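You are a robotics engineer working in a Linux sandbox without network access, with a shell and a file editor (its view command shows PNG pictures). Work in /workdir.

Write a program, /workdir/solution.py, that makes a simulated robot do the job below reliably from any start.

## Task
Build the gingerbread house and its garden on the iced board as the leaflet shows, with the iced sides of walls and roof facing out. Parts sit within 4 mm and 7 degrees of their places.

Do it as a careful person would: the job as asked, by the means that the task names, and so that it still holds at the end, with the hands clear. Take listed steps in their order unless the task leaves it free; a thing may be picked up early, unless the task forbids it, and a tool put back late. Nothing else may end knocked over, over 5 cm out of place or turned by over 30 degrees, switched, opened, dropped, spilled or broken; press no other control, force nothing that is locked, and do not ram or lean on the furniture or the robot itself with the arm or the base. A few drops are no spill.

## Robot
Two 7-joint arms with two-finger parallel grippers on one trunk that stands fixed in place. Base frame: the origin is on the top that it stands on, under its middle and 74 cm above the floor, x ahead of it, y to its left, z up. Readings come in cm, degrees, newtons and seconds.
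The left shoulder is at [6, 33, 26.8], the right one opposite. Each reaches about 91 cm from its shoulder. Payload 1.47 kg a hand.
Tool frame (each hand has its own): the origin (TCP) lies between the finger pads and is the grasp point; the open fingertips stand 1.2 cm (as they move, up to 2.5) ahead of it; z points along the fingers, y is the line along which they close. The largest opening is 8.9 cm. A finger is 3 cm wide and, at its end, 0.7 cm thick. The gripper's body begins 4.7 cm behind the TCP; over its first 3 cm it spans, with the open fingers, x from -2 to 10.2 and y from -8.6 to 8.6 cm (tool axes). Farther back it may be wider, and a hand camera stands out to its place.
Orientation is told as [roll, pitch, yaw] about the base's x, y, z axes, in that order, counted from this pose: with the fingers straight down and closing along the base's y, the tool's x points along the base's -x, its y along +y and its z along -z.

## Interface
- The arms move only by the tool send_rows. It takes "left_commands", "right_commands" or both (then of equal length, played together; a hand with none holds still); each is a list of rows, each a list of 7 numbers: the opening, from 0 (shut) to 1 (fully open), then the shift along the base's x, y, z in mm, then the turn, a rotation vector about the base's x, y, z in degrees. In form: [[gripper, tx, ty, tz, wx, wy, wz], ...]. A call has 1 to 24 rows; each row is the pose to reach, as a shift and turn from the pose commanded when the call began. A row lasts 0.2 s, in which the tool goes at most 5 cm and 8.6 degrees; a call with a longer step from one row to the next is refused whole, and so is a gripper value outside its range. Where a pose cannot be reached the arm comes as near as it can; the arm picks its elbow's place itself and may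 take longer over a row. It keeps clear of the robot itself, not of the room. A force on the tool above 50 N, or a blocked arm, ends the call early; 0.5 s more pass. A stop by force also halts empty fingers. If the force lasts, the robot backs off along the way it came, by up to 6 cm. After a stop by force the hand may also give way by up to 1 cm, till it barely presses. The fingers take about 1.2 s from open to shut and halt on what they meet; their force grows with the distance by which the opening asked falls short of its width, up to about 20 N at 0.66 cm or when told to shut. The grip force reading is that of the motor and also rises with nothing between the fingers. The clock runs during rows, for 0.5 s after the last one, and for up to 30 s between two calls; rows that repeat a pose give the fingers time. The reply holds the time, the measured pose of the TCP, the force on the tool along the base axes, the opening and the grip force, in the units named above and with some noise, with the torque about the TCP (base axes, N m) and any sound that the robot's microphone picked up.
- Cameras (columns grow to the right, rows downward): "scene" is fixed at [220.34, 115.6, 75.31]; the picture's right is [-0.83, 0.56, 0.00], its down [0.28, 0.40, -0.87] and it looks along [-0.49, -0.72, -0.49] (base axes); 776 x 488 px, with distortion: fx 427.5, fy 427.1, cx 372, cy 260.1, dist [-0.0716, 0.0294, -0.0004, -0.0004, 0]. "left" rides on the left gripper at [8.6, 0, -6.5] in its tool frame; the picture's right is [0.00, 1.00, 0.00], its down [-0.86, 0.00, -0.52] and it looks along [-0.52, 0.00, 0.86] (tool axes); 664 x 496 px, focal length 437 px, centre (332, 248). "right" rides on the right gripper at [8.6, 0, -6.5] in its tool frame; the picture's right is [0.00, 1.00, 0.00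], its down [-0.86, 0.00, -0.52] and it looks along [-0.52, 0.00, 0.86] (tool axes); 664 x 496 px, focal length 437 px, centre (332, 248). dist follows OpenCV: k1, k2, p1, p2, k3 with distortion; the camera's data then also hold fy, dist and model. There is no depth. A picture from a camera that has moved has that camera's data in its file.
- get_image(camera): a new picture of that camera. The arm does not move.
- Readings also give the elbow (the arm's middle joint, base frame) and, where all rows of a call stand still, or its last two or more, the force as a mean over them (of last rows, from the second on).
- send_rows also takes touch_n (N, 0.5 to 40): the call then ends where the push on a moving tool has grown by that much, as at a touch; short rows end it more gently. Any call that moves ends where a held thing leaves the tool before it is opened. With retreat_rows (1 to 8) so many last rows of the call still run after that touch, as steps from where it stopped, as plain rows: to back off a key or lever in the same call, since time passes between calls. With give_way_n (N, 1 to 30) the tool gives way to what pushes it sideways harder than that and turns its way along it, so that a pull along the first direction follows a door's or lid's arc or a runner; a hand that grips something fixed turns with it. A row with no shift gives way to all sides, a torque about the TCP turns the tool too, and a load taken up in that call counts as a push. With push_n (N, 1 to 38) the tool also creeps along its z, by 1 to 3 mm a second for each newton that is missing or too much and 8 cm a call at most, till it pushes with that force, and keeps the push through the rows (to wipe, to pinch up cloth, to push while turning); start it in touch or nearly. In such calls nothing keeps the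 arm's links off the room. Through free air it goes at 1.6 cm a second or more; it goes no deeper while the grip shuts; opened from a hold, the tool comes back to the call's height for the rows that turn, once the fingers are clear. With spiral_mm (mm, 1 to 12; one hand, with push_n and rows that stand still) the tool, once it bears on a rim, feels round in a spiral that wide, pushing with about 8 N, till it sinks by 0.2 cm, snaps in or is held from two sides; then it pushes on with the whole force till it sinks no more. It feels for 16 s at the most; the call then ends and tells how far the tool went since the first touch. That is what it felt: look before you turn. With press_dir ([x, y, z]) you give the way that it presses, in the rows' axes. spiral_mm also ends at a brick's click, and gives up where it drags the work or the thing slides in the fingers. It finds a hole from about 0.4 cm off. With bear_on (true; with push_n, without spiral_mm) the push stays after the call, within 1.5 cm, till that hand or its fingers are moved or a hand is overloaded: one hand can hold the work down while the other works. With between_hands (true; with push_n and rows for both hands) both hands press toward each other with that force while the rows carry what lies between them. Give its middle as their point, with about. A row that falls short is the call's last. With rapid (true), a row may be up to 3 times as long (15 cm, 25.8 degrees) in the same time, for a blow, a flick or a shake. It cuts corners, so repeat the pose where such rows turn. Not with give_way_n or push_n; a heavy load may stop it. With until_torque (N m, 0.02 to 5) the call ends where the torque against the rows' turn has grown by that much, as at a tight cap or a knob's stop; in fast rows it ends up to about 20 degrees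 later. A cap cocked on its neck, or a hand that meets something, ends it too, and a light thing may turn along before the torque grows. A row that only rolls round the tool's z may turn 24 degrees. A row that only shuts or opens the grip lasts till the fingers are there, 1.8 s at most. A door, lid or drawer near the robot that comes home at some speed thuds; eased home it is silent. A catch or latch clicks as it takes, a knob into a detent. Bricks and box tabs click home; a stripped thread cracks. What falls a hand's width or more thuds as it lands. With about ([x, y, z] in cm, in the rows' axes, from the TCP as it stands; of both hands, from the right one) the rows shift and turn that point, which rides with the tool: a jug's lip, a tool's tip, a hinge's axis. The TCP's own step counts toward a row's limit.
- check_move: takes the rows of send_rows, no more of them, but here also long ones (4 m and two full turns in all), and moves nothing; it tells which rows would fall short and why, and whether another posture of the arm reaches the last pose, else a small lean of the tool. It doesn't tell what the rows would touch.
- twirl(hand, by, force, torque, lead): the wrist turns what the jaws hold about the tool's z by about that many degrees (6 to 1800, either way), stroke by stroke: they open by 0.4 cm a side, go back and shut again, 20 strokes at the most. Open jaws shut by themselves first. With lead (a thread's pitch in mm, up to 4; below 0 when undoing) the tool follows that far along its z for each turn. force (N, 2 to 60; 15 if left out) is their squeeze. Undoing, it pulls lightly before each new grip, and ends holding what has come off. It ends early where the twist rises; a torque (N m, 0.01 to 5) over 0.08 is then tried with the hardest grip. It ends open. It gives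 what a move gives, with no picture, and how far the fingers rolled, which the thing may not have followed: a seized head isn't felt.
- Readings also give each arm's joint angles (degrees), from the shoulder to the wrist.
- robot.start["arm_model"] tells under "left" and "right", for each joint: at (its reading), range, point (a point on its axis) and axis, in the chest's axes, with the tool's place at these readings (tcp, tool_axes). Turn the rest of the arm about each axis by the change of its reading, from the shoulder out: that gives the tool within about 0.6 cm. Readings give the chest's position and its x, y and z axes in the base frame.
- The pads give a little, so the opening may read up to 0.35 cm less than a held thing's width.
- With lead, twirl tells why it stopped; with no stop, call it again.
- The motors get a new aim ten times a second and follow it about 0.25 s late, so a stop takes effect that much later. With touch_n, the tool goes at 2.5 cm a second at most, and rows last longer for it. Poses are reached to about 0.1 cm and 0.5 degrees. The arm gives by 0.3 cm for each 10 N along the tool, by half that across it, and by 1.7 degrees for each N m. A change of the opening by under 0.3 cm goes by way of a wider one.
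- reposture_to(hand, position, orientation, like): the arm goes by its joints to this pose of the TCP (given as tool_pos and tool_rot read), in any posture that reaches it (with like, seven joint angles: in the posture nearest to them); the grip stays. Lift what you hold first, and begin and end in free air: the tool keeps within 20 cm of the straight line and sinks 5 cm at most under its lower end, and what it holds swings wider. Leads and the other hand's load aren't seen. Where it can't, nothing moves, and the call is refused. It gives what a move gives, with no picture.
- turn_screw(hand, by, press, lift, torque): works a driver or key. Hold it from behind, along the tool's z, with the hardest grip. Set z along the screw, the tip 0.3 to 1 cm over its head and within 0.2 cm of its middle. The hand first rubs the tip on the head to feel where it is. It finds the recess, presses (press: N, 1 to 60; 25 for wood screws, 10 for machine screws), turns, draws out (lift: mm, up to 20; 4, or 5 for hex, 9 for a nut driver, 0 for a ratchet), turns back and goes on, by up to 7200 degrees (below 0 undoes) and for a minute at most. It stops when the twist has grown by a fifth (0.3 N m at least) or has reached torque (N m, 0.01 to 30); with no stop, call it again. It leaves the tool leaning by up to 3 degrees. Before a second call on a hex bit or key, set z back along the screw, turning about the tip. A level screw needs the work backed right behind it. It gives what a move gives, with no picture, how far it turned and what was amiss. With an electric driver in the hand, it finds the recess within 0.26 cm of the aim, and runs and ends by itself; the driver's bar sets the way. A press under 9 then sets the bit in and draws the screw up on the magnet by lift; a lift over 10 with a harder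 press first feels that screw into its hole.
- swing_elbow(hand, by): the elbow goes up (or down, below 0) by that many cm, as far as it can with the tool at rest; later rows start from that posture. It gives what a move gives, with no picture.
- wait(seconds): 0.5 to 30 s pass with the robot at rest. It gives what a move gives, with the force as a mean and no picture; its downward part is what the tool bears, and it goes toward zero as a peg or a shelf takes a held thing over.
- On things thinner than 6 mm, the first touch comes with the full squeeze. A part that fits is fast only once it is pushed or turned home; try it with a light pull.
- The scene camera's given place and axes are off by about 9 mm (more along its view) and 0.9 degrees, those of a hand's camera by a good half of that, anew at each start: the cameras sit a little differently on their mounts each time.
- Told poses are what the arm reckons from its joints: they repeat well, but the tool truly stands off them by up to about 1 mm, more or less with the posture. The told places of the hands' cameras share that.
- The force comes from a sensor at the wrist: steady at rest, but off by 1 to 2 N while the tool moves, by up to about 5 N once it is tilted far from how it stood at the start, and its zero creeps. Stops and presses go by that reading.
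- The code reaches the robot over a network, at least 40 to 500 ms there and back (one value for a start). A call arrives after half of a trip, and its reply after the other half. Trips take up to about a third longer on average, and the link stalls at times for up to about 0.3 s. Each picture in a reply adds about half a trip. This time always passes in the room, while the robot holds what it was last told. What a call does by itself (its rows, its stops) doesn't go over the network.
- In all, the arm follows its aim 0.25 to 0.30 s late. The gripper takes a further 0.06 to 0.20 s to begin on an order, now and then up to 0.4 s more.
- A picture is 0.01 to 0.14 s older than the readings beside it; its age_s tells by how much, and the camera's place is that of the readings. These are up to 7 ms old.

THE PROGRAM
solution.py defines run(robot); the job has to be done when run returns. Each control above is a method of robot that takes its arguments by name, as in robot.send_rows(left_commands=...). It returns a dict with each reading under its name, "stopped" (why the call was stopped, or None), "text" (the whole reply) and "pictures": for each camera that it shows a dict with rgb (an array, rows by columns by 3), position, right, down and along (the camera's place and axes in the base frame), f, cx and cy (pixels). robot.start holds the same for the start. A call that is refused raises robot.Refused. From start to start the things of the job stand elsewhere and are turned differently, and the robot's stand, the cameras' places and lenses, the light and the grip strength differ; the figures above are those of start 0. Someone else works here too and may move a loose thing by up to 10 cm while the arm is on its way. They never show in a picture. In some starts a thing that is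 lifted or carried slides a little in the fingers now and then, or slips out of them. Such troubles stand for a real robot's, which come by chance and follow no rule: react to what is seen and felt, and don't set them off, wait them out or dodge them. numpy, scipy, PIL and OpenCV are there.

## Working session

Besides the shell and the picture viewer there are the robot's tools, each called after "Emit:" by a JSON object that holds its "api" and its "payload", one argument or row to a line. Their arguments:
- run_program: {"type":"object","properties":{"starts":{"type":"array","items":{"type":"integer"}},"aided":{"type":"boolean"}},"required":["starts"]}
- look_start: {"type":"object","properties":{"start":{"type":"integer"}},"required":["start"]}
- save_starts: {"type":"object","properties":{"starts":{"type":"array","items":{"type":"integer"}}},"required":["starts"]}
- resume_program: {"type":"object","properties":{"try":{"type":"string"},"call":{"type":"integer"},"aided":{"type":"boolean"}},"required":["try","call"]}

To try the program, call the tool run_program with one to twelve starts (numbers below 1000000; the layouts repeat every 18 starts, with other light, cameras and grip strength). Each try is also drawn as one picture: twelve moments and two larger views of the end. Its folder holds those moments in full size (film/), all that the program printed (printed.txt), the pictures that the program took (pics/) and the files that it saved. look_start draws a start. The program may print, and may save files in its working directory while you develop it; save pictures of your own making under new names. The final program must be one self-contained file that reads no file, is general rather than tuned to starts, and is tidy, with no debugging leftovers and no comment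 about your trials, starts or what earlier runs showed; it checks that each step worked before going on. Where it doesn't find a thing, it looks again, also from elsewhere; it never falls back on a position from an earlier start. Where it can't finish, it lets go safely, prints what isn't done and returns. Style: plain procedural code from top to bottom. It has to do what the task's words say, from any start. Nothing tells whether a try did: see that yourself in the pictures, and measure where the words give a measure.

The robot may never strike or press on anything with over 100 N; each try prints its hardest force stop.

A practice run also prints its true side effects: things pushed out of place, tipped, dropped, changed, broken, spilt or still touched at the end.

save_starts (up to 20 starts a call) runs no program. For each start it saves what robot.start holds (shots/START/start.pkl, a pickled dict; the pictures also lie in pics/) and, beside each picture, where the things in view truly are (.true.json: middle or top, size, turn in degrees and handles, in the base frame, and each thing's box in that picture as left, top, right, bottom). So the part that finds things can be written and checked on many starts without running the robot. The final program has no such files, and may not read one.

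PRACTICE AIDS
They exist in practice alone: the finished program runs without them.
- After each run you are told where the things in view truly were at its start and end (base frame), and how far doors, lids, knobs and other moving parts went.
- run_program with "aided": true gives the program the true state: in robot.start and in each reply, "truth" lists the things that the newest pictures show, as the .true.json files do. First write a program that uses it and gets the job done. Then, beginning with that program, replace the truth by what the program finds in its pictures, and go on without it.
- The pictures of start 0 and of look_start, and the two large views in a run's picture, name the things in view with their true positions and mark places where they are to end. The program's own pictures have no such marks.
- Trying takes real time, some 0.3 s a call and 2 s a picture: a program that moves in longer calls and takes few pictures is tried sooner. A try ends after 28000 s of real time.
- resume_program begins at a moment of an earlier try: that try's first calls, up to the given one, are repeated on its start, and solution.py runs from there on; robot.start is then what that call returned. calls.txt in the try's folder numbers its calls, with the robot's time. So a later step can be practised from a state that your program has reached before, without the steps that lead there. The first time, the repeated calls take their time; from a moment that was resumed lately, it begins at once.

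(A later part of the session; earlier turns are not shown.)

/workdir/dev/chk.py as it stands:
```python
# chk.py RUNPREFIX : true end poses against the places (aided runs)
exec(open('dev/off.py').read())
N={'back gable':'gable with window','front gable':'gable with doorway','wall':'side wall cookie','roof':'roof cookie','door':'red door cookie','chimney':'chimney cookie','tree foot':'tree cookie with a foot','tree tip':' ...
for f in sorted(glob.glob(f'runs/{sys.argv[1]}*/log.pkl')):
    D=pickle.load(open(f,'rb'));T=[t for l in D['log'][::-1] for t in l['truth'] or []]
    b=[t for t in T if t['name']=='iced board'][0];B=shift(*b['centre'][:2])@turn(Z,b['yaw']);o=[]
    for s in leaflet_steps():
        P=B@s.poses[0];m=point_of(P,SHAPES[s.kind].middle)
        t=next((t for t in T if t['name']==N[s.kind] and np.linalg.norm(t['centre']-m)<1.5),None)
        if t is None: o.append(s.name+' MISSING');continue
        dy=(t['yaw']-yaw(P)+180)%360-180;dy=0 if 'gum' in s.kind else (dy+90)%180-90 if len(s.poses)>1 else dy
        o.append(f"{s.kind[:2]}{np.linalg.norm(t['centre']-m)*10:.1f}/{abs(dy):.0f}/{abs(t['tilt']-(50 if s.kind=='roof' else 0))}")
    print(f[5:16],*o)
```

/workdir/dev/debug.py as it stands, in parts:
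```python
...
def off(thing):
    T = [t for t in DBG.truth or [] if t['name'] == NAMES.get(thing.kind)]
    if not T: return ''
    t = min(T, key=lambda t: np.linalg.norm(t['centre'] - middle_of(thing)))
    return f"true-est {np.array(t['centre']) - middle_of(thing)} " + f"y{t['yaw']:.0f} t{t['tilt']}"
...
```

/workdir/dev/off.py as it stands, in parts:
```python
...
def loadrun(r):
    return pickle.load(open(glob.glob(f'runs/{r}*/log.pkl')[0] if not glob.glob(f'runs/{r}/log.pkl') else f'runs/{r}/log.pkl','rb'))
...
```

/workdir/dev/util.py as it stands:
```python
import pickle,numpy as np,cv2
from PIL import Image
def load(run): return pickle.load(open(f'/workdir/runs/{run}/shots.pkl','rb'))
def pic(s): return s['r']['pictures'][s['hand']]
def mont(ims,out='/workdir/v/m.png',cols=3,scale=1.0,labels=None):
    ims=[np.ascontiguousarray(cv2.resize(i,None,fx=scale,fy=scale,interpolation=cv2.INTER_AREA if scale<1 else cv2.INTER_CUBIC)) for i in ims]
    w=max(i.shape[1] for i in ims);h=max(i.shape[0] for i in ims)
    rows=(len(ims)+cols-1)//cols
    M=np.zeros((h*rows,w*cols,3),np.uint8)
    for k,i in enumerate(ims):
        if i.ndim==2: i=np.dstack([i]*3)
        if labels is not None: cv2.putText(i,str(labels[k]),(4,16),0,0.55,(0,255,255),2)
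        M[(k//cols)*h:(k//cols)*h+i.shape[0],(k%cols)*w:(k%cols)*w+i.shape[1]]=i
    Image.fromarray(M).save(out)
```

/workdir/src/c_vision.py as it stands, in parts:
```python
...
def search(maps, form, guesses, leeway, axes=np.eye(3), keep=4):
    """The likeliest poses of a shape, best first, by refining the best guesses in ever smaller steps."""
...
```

```bash
cd /workdir && for p in 023 024 028 029 032; do OMP_NUM_THREADS=1 python3 dev/chk.py $p 2>/dev/null | cut -c1-200; done; sed -n '/^def glide/,/^def path_clear/p' src/b_arms.py | head -90
```

```text
023_start0/ gable with the window MISSING left wall MISSING right wall MISSING gable with the doorway MISSING door MISSING left roof MISSING right roof MISSING chimney MISSING left tree foot MISSING r
023_start10 gable with the window MISSING left wall MISSING right wall MISSING gable with the doorway MISSING door MISSING left roof MISSING right roof MISSING chimney MISSING left tree foot MISSING r
023_start11 gable with the window MISSING left wall MISSING right wall MISSING gable with the doorway MISSING door MISSING left roof MISSING right roof MISSING chimney MISSING left tree foot MISSING r
023_start14 gable with the window MISSING left wall MISSING right wall MISSING gable with the doorway MISSING door MISSING left roof MISSING right roof MISSING chimney MISSING left tree foot MISSING r
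023_start15 gable with the window MISSING left wall MISSING right wall MISSING gable with the doorway MISSING door MISSING left roof MISSING right roof MISSING chimney MISSING left tree foot MISSING r
023_start16 gable with the window MISSING left wall MISSING right wall MISSING gable with the doorway MISSING door MISSING left roof MISSING right roof MISSING chimney MISSING left tree foot MISSING r
023_start17 gable with the window MISSING left wall MISSING right wall MISSING gable with the doorway MISSING door MISSING left roof MISSING right roof MISSING chimney MISSING left tree foot MISSING r
023_start2/ gable with the window MISSING left wall MISSING right wall MISSING gable with the doorway MISSING door MISSING left roof MISSING right roof MISSING chimney MISSING left tree foot MISSING r
023_start3/ gable with the window MISSING left wall MISSING right wall MISSING gable with the doorway MISSING door MISSING left roof MISSING right roof MISSING chimney MISSING left tree foot MISSING r
023_start6/ gable with the window MISSING left wall MISSING right wall MISSING gable with the doorway MISSING door MISSING left roof MISSING right roof MISSING chimney MISSING left tree foot MISSING r
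023_start7/ gable with the window MISSING left wall MISSING right wall MISSING gable with the doorway MISSING door MISSING left roof MISSING right roof MISSING chimney MISSING left tree foot MISSING r
023_start8/ gable with the window MISSING left wall MISSING right wall MISSING gable with the doorway MISSING door MISSING left roof MISSING right roof MISSING chimney MISSING left tree foot MISSING r
024_start10 ba1.5/0/0 wa1.4/0/0 wa0.6/0/0 fr1.5/0/0 do1.6/1/0 ro3.1/0/0 ro1.2/0/0 ch1.3/0/0 tr1.8/0/0 tr0.6/0/0 tr1.8/0/0 tr0.6/0/0 ca2.3/0/5 ca0.5/0/1 or2.2/0/0 gumdrop 2 MISSING gumdrop 3 MISSING gu
024_start11 ba1.0/0/0 wa0.7/0/0 wa0.9/0/0 fr0.6/0/0 do1.2/1/0 ro0.8/0/0 ro1.4/0/0 ch0.3/0/0 tr1.0/0/0 tr1.2/0/0 tr0.9/0/0 tr1.2/0/0 ca1.1/1/5 ca2.4/1/5 or1.1/0/0 gumdrop 2 MISSING gumdrop 3 MISSING gu
024_start14 ba0.8/0/0 wa1.2/0/0 wa0.8/0/0 fr1.5/0/0 do1.4/0/0 ro1.7/0/0 ro1.9/0/0 ch1.1/0/0 tr1.4/0/0 tr1.7/0/0 tr1.6/0/0 tr1.8/0/0 ca2.2/0/5 ca2.1/0/5 or1.3/0/0 pu1.9/0/0 gumdrop 3 MISSING gumdrop 4 
024_start15 ba0.5/0/0 wa1.9/0/0 wa1.2/0/0 fr0.6/0/0 do1.1/0/0 ro1.3/0/0 ro0.5/0/0 ch0.6/0/0 tr1.1/1/0 tr0.3/0/0 tr1.0/0/0 right tree tip MISSING ca2.9/0/5 right candy cane MISSING gumdrop 1 MISSING gu
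024_start16 ba1.8/0/0 wa1.8/0/0 wa0.9/0/0 fr1.8/0/0 do1.5/1/0 ro0.9/0/0 ro0.7/0/0 ch1.3/0/0 tr1.4/0/0 tr1.2/0/0 tr1.5/0/0 tr0.8/1/0 ca3.0/0/5 ca2.0/1/5 or1.7/0/0 gumdrop 2 MISSING gumdrop 3 MISSING gu
024_start2/ ba1.5/0/0 wa1.5/0/0 wa1.8/0/0 fr1.5/0/3 do1.2/0/0 ro1.9/0/0 ro2.3/0/0 ch3.0/0/0 tr0.8/0/0 tr1.4/0/0 tr1.8/0/0 tr1.5/0/0 ca1.1/0/5 ca3.5/0/5 gumdrop 1 MISSING gumdrop 2 MISSING gumdrop 3 MI
024_start7/ ba1.5/0/0 wa1.1/0/0 wa1.1/0/0 fr1.5/0/3 do1.0/0/0 ro3.1/0/0 ro0.6/0/0 ch1.0/0/0 tr1.0/0/0 tr1.0/0/0 tr2.3/0/0 tr1.0/0/0 ca2.2/0/5 ca1.9/0/5 or1.1/0/0 gumdrop 2 MISSING gumdrop 3 MISSING gu
024_start8/ ba0.8/0/0 wa0.5/0/0 wa0.9/0/0 fr0.2/0/0 do0.4/0/0 ro0.8/0/0 ro2.5/0/0 chimney MISSING tr1.1/0/0 tr0.7/0/0 tr1.1/1/0 tr1.2/0/0 left candy cane MISSING right candy cane MISSING or1.0/0/0 gum
028_start0/ ba2.0/0/0 wa1.5/0/0 wa0.9/0/0 fr1.8/0/3 do1.4/0/0 ro5.5/0/0 ro1.2/0/0 ch2.3/0/0 tr1.2/0/0 tr0.7/0/0 tr1.7/0/0 tr0.8/0/0 ca2.3/0/5 ca2.0/0/5 or1.6/0/0 gumdrop 2 MISSING gumdrop 3 MISSING gu
028_start10 gable with the window MISSING left wall MISSING right wall MISSING gable with the doorway MISSING door MISSING left roof MISSING right roof MISSING chimney MISSING left tree foot MISSING r
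028_start12 gable with the window MISSING left wall MISSING right wall MISSING gable with the doorway MISSING door MISSING left roof MISSING right roof MISSING chimney MISSING left tree foot MISSING r
028_start15 gable with the window MISSING left wall MISSING right wall MISSING gable with the doorway MISSING door MISSING left roof MISSING right roof MISSING chimney MISSING left tree foot MISSING r
028_start17 ba1.1/0/0 wa1.7/0/0 wa0.9/0/0 fr1.6/1/0 do1.3/1/0 ro1.9/0/0 ro1.0/0/0 ch0.9/0/0 tr1.2/1/0 tr1.2/0/0 tr2.2/1/0 tr1.3/0/0 ca2.8/1/5 ca1.7/1/5 or2.3/0/0 gumdrop 2 MISSING gumdrop 3 MISSING gu
028_start3/ ba1.5/0/0 wa2.2/0/0 wa0.8/0/0 fr1.5/0/0 do1.4/0/0 ro2.6/0/0 ro1.3/0/0 chimney MISSING tr2.4/0/0 tr0.7/0/0 tr2.4/0/0 tr1.8/0/0 ca2.8/0/5 ca1.4/0/2 or1.3/0/0 gumdrop 2 MISSING gumdrop 3 MISS
028_start6/ ba0.6/0/0 wa1.6/0/0 wa0.4/1/0 fr0.6/0/0 do0.3/0/0 ro0.4/0/0 ro1.1/0/0 chimney MISSING tr1.2/0/0 tr1.2/0/0 tr1.2/0/0 tr1.2/0/0 ca1.5/0/5 ca2.0/0/5 or2.2/0/0 gumdrop 2 MISSING gumdrop 3 MISS
028_start8/ ba0.8/0/0 wa0.7/0/0 wa0.9/0/0 fr0.2/0/0 do1.3/0/0 ro0.8/0/0 ro1.6/0/0 ch0.7/0/0 tr1.1/0/0 tr0.7/0/0 tr1.1/0/0 tr0.8/0/0 left candy cane MISSING right candy cane MISSING or1.8/0/0 gumdrop 2
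029_start20 ba1.6/0/0 wa1.4/0/0 wa1.8/0/0 fr1.5/0/0 do1.6/0/0 ro1.9/0/0 ro2.3/0/0 ch1.1/0/0 tr0.8/0/0 tr1.4/0/0 tr0.9/1/0 tr1.4/0/0 ca1.5/1/5 ca3.5/1/5 or0.6/0/0 gumdrop 2 MISSING gumdrop 3 MISSING gu
029_start21 ba1.6/0/0 wa2.2/0/0 wa1.8/0/0 fr1.5/0/0 do1.4/0/0 ro3.1/0/0 ro1.6/0/0 ch1.1/0/0 tr2.4/0/0 tr1.8/0/0 tr2.4/0/0 tr1.8/0/0 ca2.8/0/5 right candy cane MISSING or2.2/0/0 gumdrop 2 MISSING gumdr
029_start24 ba9.9/1/10 wa1.6/0/0 wa2.1/0/6 fr9.0/1/9 do1.3/0/0 ro1.7/0/0 ro1.9/0/0 ch2.8/0/0 tr1.2/0/0 tr1.2/1/0 tr0.4/0/0 tr1.2/0/0 ca2.4/0/5 ca3.2/1/6 or0.9/0/0 gumdrop 2 MISSING gumdrop 3 MISSING g
029_start26 ba1.1/0/0 wa0.5/0/0 wa0.5/0/0 fr1.1/1/0 do0.7/0/0 ro1.6/0/0 ro1.6/0/0 ch0.7/0/0 tr0.7/0/0 tr0.7/0/0 tr0.8/1/0 tr1.7/0/0 ca2.4/0/5 ca1.8/0/5 or1.0/0/0 gumdrop 2 MISSING gumdrop 3 MISSING gu
029_start29 ba1.4/0/0 wa1.5/0/0 wa1.7/0/0 fr1.5/0/0 do2.1/0/0 ro2.7/0/0 ro2.1/0/0 ch2.0/0/0 tr2.0/0/0 tr1.2/0/0 tr2.1/0/0 tr1.2/0/0 ca2.7/0/5 ca3.0/0/5 or2.0/0/0 pu2.1/0/0 gumdrop 3 MISSING gumdrop 4 
029_start30 ba4.1/0/6 wa1.2/1/0 wa1.4/1/0 fr1.6/0/0 do1.4/1/0 ro1.8/1/0 ro1.3/0/0 ch0.9/0/0 tr0.8/0/0 tr1.9/0/0 tr1.2/0/0 tr2.9/1/0 ca2.1/0/5 ca3.4/1/5 or1.4/0/0 gumdrop 2 MISSING gumdrop 3 MISSING gu
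029_start32 ba0.6/0/0 wa0.2/0/0 wa0.8/0/0 fr1.0/0/0 do1.4/0/0 ro1.7/0/0 ro1.3/0/0 ch1.2/0/0 tr1.4/0/0 tr1.7/0/0 tr1.4/0/0 tr1.7/0/0 ca2.0/0/5 ca2.1/0/5 or0.6/0/0 pu1.1/0/0 gumdrop 3 MISSING gumdrop 4 
029_start33 ba1.4/0/0 wa1.9/0/0 wa0.5/0/0 fr0.6/0/0 do1.2/0/0 ro2.3/0/0 ro1.9/0/0 ch0.9/0/0 tr1.9/0/0 tr0.8/0/0 tr2.0/0/0 tr1.8/0/0 ca2.9/1/5 ca1.0/0/5 or1.6/0/0 gumdrop 2 MISSING gumdrop 3 MISSING gu
032_start18 ba1.8/0/0 wa1.5/0/0 wa1.9/0/0 fr1.1/0/0 do1.4/0/0 ro2.5/0/0 ro2.0/0/0 ch1.3/0/0 tr1.4/0/0 tr1.2/0/0 tr1.5/0/0 tr1.2/0/0 ca3.0/0/5 ca2.0/1/5 or1.7/0/0 gumdrop 2 MISSING gumdrop 3 MISSING gu
032_start19 ba1.5/0/0 wa1.1/0/0 wa1.1/0/0 fr1.5/0/0 do1.0/0/0 ro2.1/0/0 ro2.1/0/0 ch2.0/0/0 tr1.0/0/0 tr1.4/0/0 tr1.0/0/0 tr2.3/0/0 ca2.8/0/5 ca2.2/0/5 or1.1/0/0 gumdrop 2 MISSING gumdrop 3 MISSING gu
032_start22 ba0.6/0/0 wa1.2/0/0 wa0.8/0/0 fr1.5/0/0 do1.4/0/0 ro1.7/0/0 ro1.9/0/0 ch2.1/0/0 tr1.4/0/0 tr1.7/0/0 tr1.8/0/0 tr1.7/0/0 ca2.2/0/5 ca2.7/0/5 or2.2/0/0 gumdrop 2 MISSING gumdrop 3 MISSING gu
032_start23 ba1.5/0/0 wa1.1/0/0 wa2.1/0/0 fr1.5/0/0 do2.0/0/0 ro0.6/0/0 ro2.5/0/0 ch2.0/0/0 tr1.0/0/0 tr2.0/0/0 tr2.0/0/0 tr2.0/0/0 ca2.2/1/5 ca2.8/0/5 or1.1/0/0 gumdrop 2 MISSING gumdrop 3 MISSING gu
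032_start27 ba1.5/0/0 wa1.2/0/0 wa1.8/0/0 fr1.5/1/0 do1.4/1/0 ro1.7/1/0 ro2.8/1/0 ch2.1/1/0 tr1.6/0/0 tr1.7/0/0 tr1.6/0/0 tr2.7/1/0 ca2.2/0/5 ca2.7/1/5 or0.6/0/0 gumdrop 2 MISSING gumdrop 3 MISSING gu
032_start31 ba2.1/0/0 wa0.9/0/0 wa2.7/0/0 fr1.6/0/0 do2.2/0/0 ro1.7/0/0 ro1.3/0/0 ch1.8/0/0 tr1.3/0/0 tr2.2/0/0 tr1.3/0/0 tr2.2/0/0 ca2.0/0/5 ca2.5/1/1 or1.6/0/0 pu2.0/0/0 gumdrop 3 MISSING gumdrop 4 
032_start39 ba0.8/0/0 wa1.2/0/0 wa0.8/0/0 fr1.5/0/0 do1.4/0/0 ro3.5/0/0 ro1.3/0/0 ch2.1/0/0 tr1.4/0/0 tr0.7/0/0 tr1.6/0/0 tr0.8/0/0 ca2.8/0/5 ca2.1/0/4 or2.2/0/0 gumdrop 2 MISSING gumdrop 3 MISSING gu
032_start44 ba0.8/0/0 wa0.7/0/0 wa0.5/0/0 fr1.3/0/2 do0.7/0/0 ro1.6/0/0 ro1.6/0/0 ch0.7/0/0 tr1.1/0/0 tr0.3/0/0 tr1.1/0/0 tr0.4/0/1 ca2.6/1/5 ca1.8/0/5 or1.0/0/0 pu0.6/0/0 gumdrop 3 MISSING gumdrop 4 
def glide(job, arm, *goals, gap=None, step=2.5, turn_step=6.0, rest=0, **options):
    """Moves the tool in straight lines through the goals. False if it was stopped on the way."""
    arm.asked_gap = arm.asked_gap if gap is None else gap
    tools = [where(arm)]
    for goal in goals:
        start = tools[-1]
        count = int(max(np.array(apart(start, goal)) / (step, turn_step))) + 1
        tools += [nudged(start, difference(start, goal) * k / count) for k in range(1, count + 1)]
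    tools = tools[1:] + tools[-1:] * rest
    for first in range(0, len(tools), 24):
        if not close_to(where(arm), tools[first], 4.9, 8.5):
            return False
        opening = float(np.clip(arm.asked_gap / FULL_GAP, 0, 1))
        rows = [[opening] + (difference(where(arm), tool) * (10, 10, 10, 1, 1, 1)).tolist()
                for tool in tools[first:first + 24]]
        if not note_readings(job, job.robot.send_rows(**{arm.hand + "_commands": rows}, **options)):
            return False
    return True


def pause(job):
    note_readings(job, job.robot.wait(seconds=0.5))


def set_gap(job, arm, gap):
    glide(job, arm, gap=gap, rest=1)


def line_up(job, arm, tool, point, ways):
    """Makes a point of the tool frame meet its goal exactly along these ways; the arm moves in steps, so it retries."""
    for tolerance in np.linspace(0.015, 0.04, 8) * len(ways):
        glide(job, arm, tool, step=0.3, touch_n=3)
        if np.linalg.norm(ways @ difference(where(arm), tool, point)[:3]) < tolerance:
            return


def bulges(arm, posture):
    """Whether the even way into a posture strays so far from a straight one that the robot might take another."""
    path = link_frames(arm, np.linspace(arm.posture, posture, 13))[-1][:, :3, 3]
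    line = np.linspace(path[0], path[-1], 13)
    return np.linalg.norm(path - line, axis=1).max() > 9 or line[:, 2].min() - path[:, 2].min() > 2.5


def reposture(job, arm, posture, halvings=2):
    """Turns the joints evenly into a posture, in shorter legs where the robot won't go in one."""
    tool, halves = tool_at(arm, posture), ((arm.posture + posture) / 2, posture)
    if bulges(arm, posture) and halvings > -2:
        return all(reposture(job, arm, end, halvings - 1) for end in halves)
    angles = Rotation.from_matrix((tool @ DOWN)[:3, :3]).as_euler("xyz", degrees=True)
    try:
        note_readings(job, job.robot.reposture_to(hand=arm.hand, position=tool[:3, 3].tolist(),
                                                  orientation=angles.tolist(), like=posture.tolist()))
    except job.robot.Refused:
        if halvings > 0:
            return all(reposture(job, arm, end, halvings - 1) for end in halves)
        glide(job, arm, *link_frames(arm, np.linspace(arm.posture, posture, 4)[1:])[-1], touch_n=8)
    return close_to(where(arm), tool, 1.0, 4.0) and np.abs(arm.posture - posture).max() < 30


def travel(job, arm, goal):
    """Takes the arm through free air into a posture, planning anew if it strays. False if it can't get there."""
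    for _ in range(3):
        route = plan_route(job, arm, goal)
        if route is None:
            return False
        for posture in route:
            if not reposture(job, arm, posture):
                break
        arrived = close_to(where(arm), tool_at(arm, goal), 1.0, 4.0)
        if arrived or job.stopped:
            return arrived
    return False


def park(job, arm):
    """Puts an arm high up in front of its own shoulder, out of the other's way."""
    side = np.sign(arm.points[0, 1])
    clear = arm_clearance(job, arm, [arm.posture], claimed(other_arm(job, arm))) > 0.7
    for offset, yaw in product(PARKING, (-90, 0, 90, 180)):
        spot = arm.points[0] + np.multiply(offset, (1, side, 1))
        if clear and np.linalg.norm(where(arm)[:3, 3] - spot) < 3:
            return
        posture = best_posture(job, arm, pose(spot) @ turn(Z, side * yaw) @ DOWN, arm.posture)
        if posture is not None and posture[0] > arm.swing and travel(job, arm, posture):
            return


def make_way_for(job, arm, postures=()):
    """Parks the other arm, clear of this one and of the postures that it is bound for."""
    arm.bound_for = list(postures)
```

```bash
cd /workdir && cat > dev/t62.py <<'EOF'
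import pickle,sys
for r in sys.argv[1:]:
    D=pickle.load(open(f'runs/{r}/log.pkl','rb'));print(r,len(D['log']))
    for name in('gable with window','gable with doorway'):
        last=None;o=[]
        for k,l in enumerate(D['log']):
            for t in l['truth'] or []:
                if t['name']==name and t['centre'][2]<6.6:
                    cur=(*t['centre'],t['tilt']);kk=k
                    if cur!=last: o.append(f'{k}:{cur}');last=cur
        print('  ',name,*o[-6:],'last seen',kk)
EOF
python3 dev/t62.py 029_start24 029_start30 024_start7 024_start2 028_start0 032_start44; grep -E "FILL" runs/029_start24/log.txt | cut -c1-70 | tr '\n' ' '; echo; grep -E "FILL" runs/029_start30/log.txt | cut -c1-70 | tr '\n' ' '
```

```text
029_start24 279
   gable with window 0:(40.7, -18.0, 6.2, 0) 45:(46.7, 21.4, 6.2, 0) 47:(46.7, 21.5, 6.2, 0) last seen 251
   gable with doorway 0:(48.2, -17.6, 6.2, 0) 66:(54.8, 20.0, 6.2, 0) 68:(54.5, 20.1, 6.2, 4) 87:(54.5, 20.1, 6.2, 3) 88:(54.5, 20.1, 6.2, 4) 89:(54.5, 20.1, 6.2, 3) last seen 251
029_start30 211
   gable with window 26:(34.5, -7.0, 6.2, 0) 28:(34.2, -7.1, 6.2, 4) 62:(34.1, -7.1, 6.2, 4) 67:(34.1, -7.1, 6.2, 5) 151:(34.1, -7.1, 6.2, 6) 167:(34.0, -7.1, 6.2, 6) last seen 210
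   gable with doorway 0:(41.3, -44.1, 6.2, 0) 51:(42.8, -6.1, 6.3, 0) 53:(42.6, -6.1, 6.2, 2) 60:(42.8, -6.1, 6.2, 0) 69:(42.8, -6.1, 6.2, 1) 74:(42.8, -6.1, 6.2, 0) last seen 210
024_start7 198
   gable with window 0:(39.9, -40.6, 6.2, 0) 36:(35.4, -3.1, 6.2, 0) 59:(35.4, -3.0, 6.2, 0) 70:(35.4, -3.1, 6.2, 0) 75:(35.4, -3.0, 6.2, 0) last seen 197
   gable with doorway 61:(43.3, -3.0, 6.2, 4) 77:(43.4, -3.0, 6.2, 3) 90:(43.3, -3.0, 6.2, 3) 91:(43.4, -3.0, 6.2, 3) 92:(43.3, -3.0, 6.2, 3) 106:(43.4, -3.0, 6.2, 3) last seen 197
024_start2 214
   gable with window 0:(34.8, -44.0, 6.2, 0) 26:(37.4, -7.5, 6.2, 0) 62:(37.4, -7.4, 6.2, 0) 70:(37.4, -7.5, 6.2, 0) last seen 213
   gable with doorway 0:(42.2, -44.2, 6.2, 0) 47:(45.7, -7.1, 6.2, 0) 49:(45.3, -7.1, 6.2, 4) 54:(45.4, -7.1, 6.2, 4) 56:(45.3, -7.1, 6.2, 4) 70:(45.4, -7.2, 6.2, 3) last seen 213
028_start0 192
   gable with window 0:(35.2, -32.8, 6.2, 0) 34:(36.8, 4.0, 6.2, 0) 73:(36.7, 4.0, 6.2, 0) 74:(36.8, 4.0, 6.2, 0) last seen 191
   gable with doorway 0:(42.6, -33.4, 6.2, 0) 57:(44.9, 5.8, 6.2, 1) 58:(44.9, 5.8, 6.3, 1) 59:(44.6, 5.7, 6.2, 3) 73:(44.6, 5.8, 6.2, 3) 81:(44.6, 5.7, 6.2, 3) last seen 191
032_start44 212
   gable with window 0:(59.4, -38.7, 6.2, 0) 30:(34.9, -11.2, 6.2, 0) 32:(34.9, -11.3, 6.2, 0) last seen 211
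   gable with doorway 0:(65.6, -34.5, 6.2, 0) 55:(40.8, -5.3, 6.2, 0) 57:(40.5, -5.6, 6.2, 4) 71:(40.5, -5.5, 6.2, 3) 80:(40.6, -5.5, 6.2, 2) last seen 211
[161 256s/416 p48] FILL gable with the window True [206 320s/518 p55] FILL left wall True [239 371s/605 p62] FILL right wall True [287 436s/708 p69] FILL gable with the doorway True [325 489s/780 p76] FILL door True [370 549s/869 p83] FILL left roof True [410 604s/958 p90] FILL right roof True [446 661s/1050 p100] FILL chimney True [494 723s/1143 p109] FILL left tree foot True [554 798s/1252 p118] FILL right tree foot True [598 862s/1343 p125] FILL left tree tip True [641 923s/1437 p132] FILL right tree tip True [981 1306s/2165 p209] FILL left candy cane True [1014 1354s/2251 p217] FILL right candy cane True [1063 1416s/2369 p229] FILL gumdrop 1 True [1128 1503s/2497 p241] FILL gumdrop 2 True [1227 1719s/2931 p266] FILL gumdrop 3 False [1261 1793s/3019 p274] FILL gumdrop 4 True 
[110 183s/290 p31] FILL gable with the window True [151 245s/380 p38] FILL left wall True [191 302s/471 p45] FILL right wall True [251 381s/606 p54] FILL gable with the doorway True [302 456s/724 p63] FILL door True [348 524s/820 p70] FILL left roof True [397 593s/928 p77] FILL right roof True [436 657s/1031 p85] FILL chimney True [474 714s/1110 p92] FILL left tree foot True [533 792s/1223 p99] FILL right tree foot True [592 870s/1340 p106] FILL left tree tip True [640 936s/1437 p113] FILL right tree tip True [712 1044s/1644 p130] FILL left candy cane True [909 1343s/2276 p176] FILL right candy cane True [942 1386s/2353 p184] FILL gumdrop 1 True [971 1432s/2429 p192] FILL gumdrop 2 True [1001 1475s/2495 p200] FILL gumdrop 3 True [1031 1514s/2562 p208] FILL gumdrop 4 True 
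```

```bash
cd /workdir && cat > dev/t63.py <<'EOF'
exec(open('dev/off.py').read())
import re
rows=[]
for f in sorted(glob.glob('runs/0[23][0-9]_start*/log.txt')):
    r=f.split('/')[1]
    if r[:3] not in('029','032','033','036','037'): continue
    D=None
    for l in open(f):
        m=re.search(r'next_move.* gap (\S+) (\S+)',l)
        if m: rel=m.group(2);miss=0
        m=re.search(r'stop send_rows (\w+) (\[[^]]*\]) (\[[^]]*\]) (\S+) (\S+)',l)
        if m: F=np.array(eval(m.group(3)));sq=m.group(5)
        m=re.search(r'push_home (\w+) \[([^]]*)\]',l)
        if m: ph=np.array(m.group(2).split(),float);miss+=m.group(1)=='False'
        m=re.search(r'seen_at (\w+ gable) \[(\d+), \d+\] (\d+)/(\d+) \[([^]]*)\]',l)
        if m and rel:
            D=D or loadrun(r);k=int(m.group(2));L=D['log'][k];a=L['state']['arms'][L['hand']=='right'];T=a['local']
            d=np.array(m.group(5).split(),float);y=T[:3,1]
            rows.append((abs(d[:3]@y),f"{r:12s} {m.group(1)[:5]} {L['hand']:5s} y{y[:2]} zlean {np.degrees(np.arccos(-T[2,2])):.0f} rel {rel} Fy {F@y:+.1f} Fz {F[2]:+.1f} sq {sq} off {ph@y:+.2f} z{ph[2]:+.2f} miss {miss} lean {d[:3]@y:+.2f} q{np.round(a['posture'])}"));rel=None
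rows.sort(reverse=True)
for _,x in rows[:14]+rows[14::3]: print(x)
print(len(rows))
EOF
OMP_NUM_THREADS=1 python3 dev/t63.py
```

```text
029_start30  back  right y[0.99 0.11] zlean 1 rel 2.10 Fy +0.3 Fz +0.5 sq 2.70 off -0.00 z-0.00 miss 0 lean -0.54 q[ 45. -14.  -2. 139.  -1.  54. -54.]
036_start77  front right y[ 1. -0.] zlean 14 rel 2.10 Fy -0.5 Fz +0.0 sq 2.20 off +0.03 z+0.04 miss 2 lean -0.45 q[ 36.  11.  11. 109. -13.  71. -37.]
032_start44  front right y[-0.7  -0.71] zlean 0 rel 2.10 Fy +0.1 Fz +0.4 sq 2.70 off -0.02 z-0.07 miss 0 lean +0.34 q[ 23.  -2.  16. 127.   1.  55.  82.]
036_start78  front left  y[-0.98  0.17] zlean 0 rel 2.10 Fy -0.3 Fz -0.3 sq 1.80 off -0.07 z-0.05 miss 0 lean +0.31 q[  5.   9.  10. 114.  -1.  57. -84.]
029_start24  front left  y[-0.98  0.18] zlean 1 rel 2.10 Fy -0.0 Fz -0.2 sq 2.00 off +0.04 z-0.07 miss 0 lean +0.31 q[  4.   9.  11. 113.  -1.  58. -85.]
036_start80  front right y[-0.7  -0.71] zlean 0 rel 2.10 Fy -0.0 Fz +0.2 sq 2.20 off -0.01 z-0.01 miss 1 lean +0.31 q[ 23.  -2.  16. 127.   1.  56.  83.]
036_start81  front right y[1.   0.01] zlean 1 rel 2.10 Fy -0.5 Fz +0.3 sq 2.00 off +0.03 z-0.01 miss 0 lean -0.29 q[ 43.   9.  -2. 114.   1.  57. -51.]
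037_start74  back  right y[-1.   -0.03] zlean 30 rel 2.10 Fy +0.1 Fz -0.1 sq 4.10 off -0.01 z+0.01 miss 0 lean +0.29 q[ 14. -18.   8. 150.  44.  47.  80.]
029_start30  front right y[0.99 0.11] zlean 16 rel 2.10 Fy -0.0 Fz -0.6 sq 2.60 off +0.02 z-0.14 miss 1 lean -0.24 q[ 44.   9.   1. 113. -14.  69. -46.]
036_start72  back  right y[0.98 0.21] zlean 1 rel 2.10 Fy -0.4 Fz +0.1 sq 2.20 off +0.03 z+0.00 miss 0 lean -0.23 q[ 33.   5.  18. 119.  -1.  56. -51.]
032_start39  front right y[-1.   -0.02] zlean 1 rel 2.10 Fy +0.3 Fz +0.1 sq 2.50 off -0.01 z+0.07 miss 0 lean +0.22 q[ 31.  10.   6. 112.  -2.  59. 127.]
032_start31  back  right y[ 0.1  -0.99] zlean 1 rel 2.10 Fy -0.1 Fz +0.9 sq 1.90 off -0.05 z+0.04 miss 0 lean +0.07 q[ 35.  14.   8. 107.  -2.  59.  38.]
033_start65  back  right y[-0.06 -1.  ] zlean 1 rel 2.10 Fy -0.6 Fz +0.2 sq 2.10 off +0.05 z-0.05 miss 0 lean -0.06 q[40. 28.  6. 86. -4. 66. 50.]
033_start69  front right y[-0.99  0.11] zlean 0 rel 2.10 Fy +0.1 Fz -1.1 sq 2.40 off -0.03 z-0.05 miss 0 lean +0.06 q[ 39.  24.   4.  93.  -2.  64. 140.]
036_start77  back  right y[ 1.   -0.01] zlean 1 rel 2.10 Fy -0.3 Fz +0.5 sq 2.10 off +0.04 z-0.02 miss 1 lean +0.06 q[ 47. -10.   1. 135.   0.  54. -42.]
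032_start31  front right y[ 0.1 -1. ] zlean 1 rel 2.10 Fy -0.4 Fz +0.5 sq 2.40 off +0.04 z-0.07 miss 1 lean +0.06 q[ 41.   6.  -7. 117.   1.  58.  28.]
029_start21  back  right y[1.   0.02] zlean 0 rel 2.10 Fy +0.7 Fz +0.4 sq 2.70 off -0.02 z+0.02 miss 0 lean -0.05 q[ 49.  -2.  -6. 127.  -0.  56. -48.]
036_start80  back  right y[0.71 0.71] zlean 0 rel 2.10 Fy +0.1 Fz +0.4 sq 3.30 off +0.01 z+0.03 miss 0 lean -0.05 q[ 37. -18.   0. 142.   0.  56. -99.]
033_start71  back  right y[-0.09 -1.  ] zlean 0 rel 2.10 Fy +0.3 Fz +0.5 sq 3.10 off -0.06 z+0.03 miss 1 lean -0.04 q[ 38.  16.   1. 104.  -1.  60.  44.]
037_start86  front right y[-1.   -0.01] zlean 0 rel 2.10 Fy +0.5 Fz +0.4 sq 3.00 off +0.02 z-0.01 miss 4 lean -0.04 q[ 19.   4.   4. 120.   0.  56. 113.]
037_start74  front right y[-1.   -0.03] zlean 15 rel 2.10 Fy +0.1 Fz -0.4 sq 2.50 off -0.03 z+0.18 miss 2 lean +0.03 q[ 34.  12.   7. 108. -14.  70. 135.]
037_start82  front right y[1.   0.04] zlean 15 rel 2.10 Fy +0.8 Fz +1.1 sq 2.30 off -0.00 z-0.02 miss 0 lean +0.03 q[ 23.  -4.   9. 132.  19.  46. -72.]
033_start65  front right y[-0.06 -1.  ] zlean 0 rel 2.10 Fy -0.4 Fz +0.3 sq 2.90 off -0.04 z-0.01 miss 1 lean -0.02 q[ 30.  17.  10. 103.  -3.  61.  45.]
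032_start22  front right y[1.   0.02] zlean 0 rel 2.10 Fy -0.1 Fz -0.1 sq 2.60 off -0.02 z-0.05 miss 0 lean -0.02 q[ 29.   5.   4. 119.  -0.  56. -58.]
029_start20  front right y[1.   0.04] zlean 15 rel 2.10 Fy -0.0 Fz -0.6 sq 2.20 off +0.06 z-0.05 miss 0 lean -0.02 q[ 33.  12.   7. 109. -14.  69. -46.]
029_start32  back  right y[1.   0.02] zlean 1 rel 2.10 Fy +0.2 Fz +0.0 sq 2.60 off +0.05 z+0.03 miss 0 lean +0.02 q[ 24. -11.   3. 136.   2.  55. -65.]
032_start27  back  right y[1.   0.01] zlean 0 rel 2.10 Fy -0.4 Fz -0.5 sq 5.00 off -0.10 z-0.01 miss 0 lean -0.02 q[ 25.  -2.  23. 126.   1.  56. -43.]
033_start68  front right y[-1.   -0.02] zlean 1 rel 2.10 Fy -0.3 Fz +0.0 sq 2.40 off -0.01 z+0.02 miss 2 lean -0.02 q[ 26.   3.  -4. 121.   1.  56. 111.]
036_start85  back  right y[ 0.1  -0.99] zlean 0 rel 2.10 Fy +0.3 Fz +0.2 sq 2.20 off -0.03 z-0.00 miss 0 lean +0.01 q[ 34.  14.   8. 107.  -2.  59.  38.]
037_start79  front right y[-1.    0.01] zlean 1 rel 2.10 Fy +0.5 Fz +0.0 sq 2.20 off +0.00 z-0.06 miss 0 lean -0.01 q[ 32.   4.   6. 120.   0.  56. 128.]
033_start61  front right y[-1. -0.] zlean 1 rel 2.10 Fy -0.4 Fz +0.8 sq 2.20 off -0.03 z-0.03 miss 0 lean +0.01 q[ 32.   4.   6. 119.   0.  56. 128.]
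036_start75  front right y[-1.   -0.03] zlean 1 rel 2.10 Fy -0.4 Fz +0.0 sq 2.80 off -0.00 z-0.02 miss 1 lean -0.01 q[ 26.   9.  10. 113.  -1.  58. 126.]
036_start88  front right y[-0.22  0.98] zlean 0 rel 2.10 Fy -0.3 Fz +0.3 sq 2.10 off +0.05 z-0.02 miss 4 lean -0.01 q[  21.    8.   13.  114.   -2.   58. -157.]
033_start60  front left  y[-0.98  0.17] zlean 0 rel 2.10 Fy +0.2 Fz +0.0 sq 3.00 off +0.00 z-0.11 miss 0 lean +0.00 q[  4.   9.  11. 113.  -2.  58. -84.]
036_start85  front right y[ 0.1  -0.99] zlean 0 rel 2.10 Fy +0.3 Fz +0.0 sq 2.20 off -0.01 z-0.09 miss 0 lean +0.00 q[ 39.   5.  -5. 118.   0.  57.  28.]
037_start76  back  right y[1.   0.01] zlean 15 rel 2.10 Fy +0.2 Fz -0.1 sq 2.20 off -0.05 z+0.00 miss 0 lean +0.00 q[ 34. -14.  -2. 143.  18.  45. -70.]
79
```

```bash
cd /workdir && ls && ls keep && wc -l src/*.py && cat mk.sh && cat src/g_job.py
```

```text
cache
dev
keep
mk.sh
pics
runs
shots
solution.py
src
start0
v
src_032
src_033
src_034
src_037
  278 src/a_geometry.py
  403 src/b_arms.py
  450 src/c_vision.py
  312 src/d_finding.py
  228 src/e_planning.py
  221 src/f_handling.py
  153 src/g_job.py
 2045 total
#!/bin/bash
# mk.sh [final|extra.py]
cd /workdir; python3 - "$@" <<'P'
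import glob,sys
s='\n\n'.join(open(f).read() for f in sorted(glob.glob('src/*.py')))
if sys.argv[1:]!=['final']: s+=''.join(open(f).read() for f in sys.argv[1:])+open('dev/debug.py').read()
open('solution.py','w').write(s);compile(s,'solution.py','exec');print(len(s.split('\n')),'lines')
P
# ---------------------------------------------------------------- the job

def carry_out(job, move):
    done = (in_hand(move.part) or take(job, move)) and put(job, move)
    if not done:
        move.part.failed_holds.append(move.hold)
    return done


def at_place(job, part, spot):
    """Whether the record of a part lies within the task's limits of a place."""
    local = inverse(where(job.board)) @ where(part)
    if part.kind == "cane":
        turned = angle_about(Z, local[:3, 0], spot.poses[0][:3, 0])
        return close_to(local, spot.poses[0], 0.4, 12, Z) and abs(turned) < 7     # its hole bounds the lean
    if "gumdrop" in part.kind:
        return close_to(local, spot.poses[0], 0.4, 180, part.shape.middle) and local[2, 2] > np.cos(np.radians(7))
    return any(close_to(local, frame, 0.4, 7, part.shape.middle) for frame in spot.poses)


def seen_at(job, part, spot, views):
    """Fits the record of a part that was put at a place. True if the views bear the result out."""
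    for view in views:
        align(job, view, job.board)
    if hole_under(job, part):
        seen = fit_in_hole(job, views, part)
    else:
        seen = fit(job, views, part, (0.1, 0.1, 0.1, 1.5, 1.5, 2))
    return seen.share > 0.4 if at_place(job, part, spot) else seen.share > 0.65 and seen.count > 60


def sits_right(job, part, spot, views):
    """Checks in the views that a part sits at its place; in doubt, it takes a closer look."""
    known, right = part.local, seen_at(job, part, spot, views) and at_place(job, part, spot)
    if not right:
        part.local = known
        views = look_closely(job, part) or views
        present = likeness(evidence(job, views, part), part.shape, where(part)[None])[0] > -0.05
        found = seen_at(job, part, spot, views) or pin_down(job, views, part)
        right = at_place(job, part, spot) if found else present
        part.lost = not (found or present)
    if right:
        part.local, part.place = known, spot
    else:
        note_pose(part, where(part), part.base if in_slot(part) else None)
        part.place = None
    return right


def next_move(job, parts, goals):
    """The next move toward bringing one of the parts to one of the goals, or None."""
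    for part in parts:
        part.lost = part.lost and not find_again(job, part)
        if part.lost:
            return None
    parts = [part for part in parts if in_hand(part)] or [part for part in parts if not in_slot(part)] or parts
    return next(filter(None, (plan(job, part, goals) for plan in (first_move, plan_way) for part in parts)), None)


def fill(job, spot):
    """Does one step of the leaflet. True once the part is seen to sit at its place."""
    parts = [part for part in job.things if part.kind == spot.kind and part.place is None]
    goals, stuck = [spot], False
    for _ in range(16):
        move = next_move(job, parts, goals)
        if move is None and stuck:
            break
        goals, stuck = [spot], move is None
        if stuck:
            for part in [] if any(map(in_hand, parts)) else parts:
                clear_round(job, part)
                part.lost = True
        elif carry_out(job, move):
            if move.spot is spot and sits_right(job, move.part, spot, move.views):
                return True
        elif in_hand(move.part):
            goals = resting_places(move.part)
    return False


def filled(job, spot):
    return any(thing.place is spot for thing in job.things)


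def set_aside(job, part, in_the_way):
    """Takes a loose part to a rack, if it is in the way."""
    for _ in range(6):
        move = (in_hand(part) or in_the_way(part)) and next_move(job, [part], resting_places(part))
        if not move or carry_out(job, move):
            return


def on_board(job, part):
    return (np.abs(carry(inverse(where(job.board)) @ where(part), part.shape.corners)) < (12.5, 9.5, 15)).all(1).any()


def clear_round(job, part):
    """Sets aside the loose parts that lie close to this one."""
    for other in things_but(job, part):
        if other.kind in HOLDS and other.base is None:
            set_aside(job, other, lambda one: clearance(part_balls(part, where(part)), [one], table=False) < 2.5)


def inspect(job):
    """Looks over the finished work, and takes each part that has left its place off the list."""
    views = look_closely(job, job.board, (40, 48))
    for view in views:
        align(job, view, job.board)
    for part in things_on(job, job.board):
        seen = agreement(job, views, [part], 4)
        if seen.sought >= 30 and seen.share < 0.3:
            sits_right(job, part, part.place, views)


def build(job, steps):
    views = survey(job) or survey(job)
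    if views is None:
        return
    loose = [add_thing(job, kind, NOWHERE) for kind in ("chimney", "cane", "cane")]
    for part in loose:
        part.lost = not find(job, part, views)
    for part in loose:
        set_aside(job, part, lambda one: on_board(job, one))
    for _ in range(2):
        if not all(filled(job, spot) or fill(job, spot) for spot in steps):
            return
        inspect(job)
        if all(filled(job, spot) for spot in steps):
            return


def set_down(job, part):
    """Leaves a held part on a rack."""
    arm, move = part.base, first_move(job, part, lay_bys(part) + stands(part))
    if move is None or not put(job, move):
        glide(job, arm, at_height(where(arm), 2.5), step=0.3, touch_n=2)
        set_gap(job, arm, arm.held_width + 0.9)
        glide(job, arm, backed_off(where(arm), 7), step=0.5)


def run(robot):
    job = SimpleNamespace(robot=robot, arms=[load_arm(robot.start, hand) for hand in ("left", "right")],
                          things=[], large={})
    note_readings(job, robot.start)
    job.trunk = add_thing(job, "trunk", np.eye(4))
    steps = leaflet_steps()
    build(job, steps)
    for part in filter(in_hand, job.things):
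        set_down(job, part)
    for arm in job.arms:
        park(job, arm)
    left = [spot.name for spot in steps if not filled(job, spot)]
    print("Not done: " + ", ".join(left) if left else "The house and its garden are built.")
```

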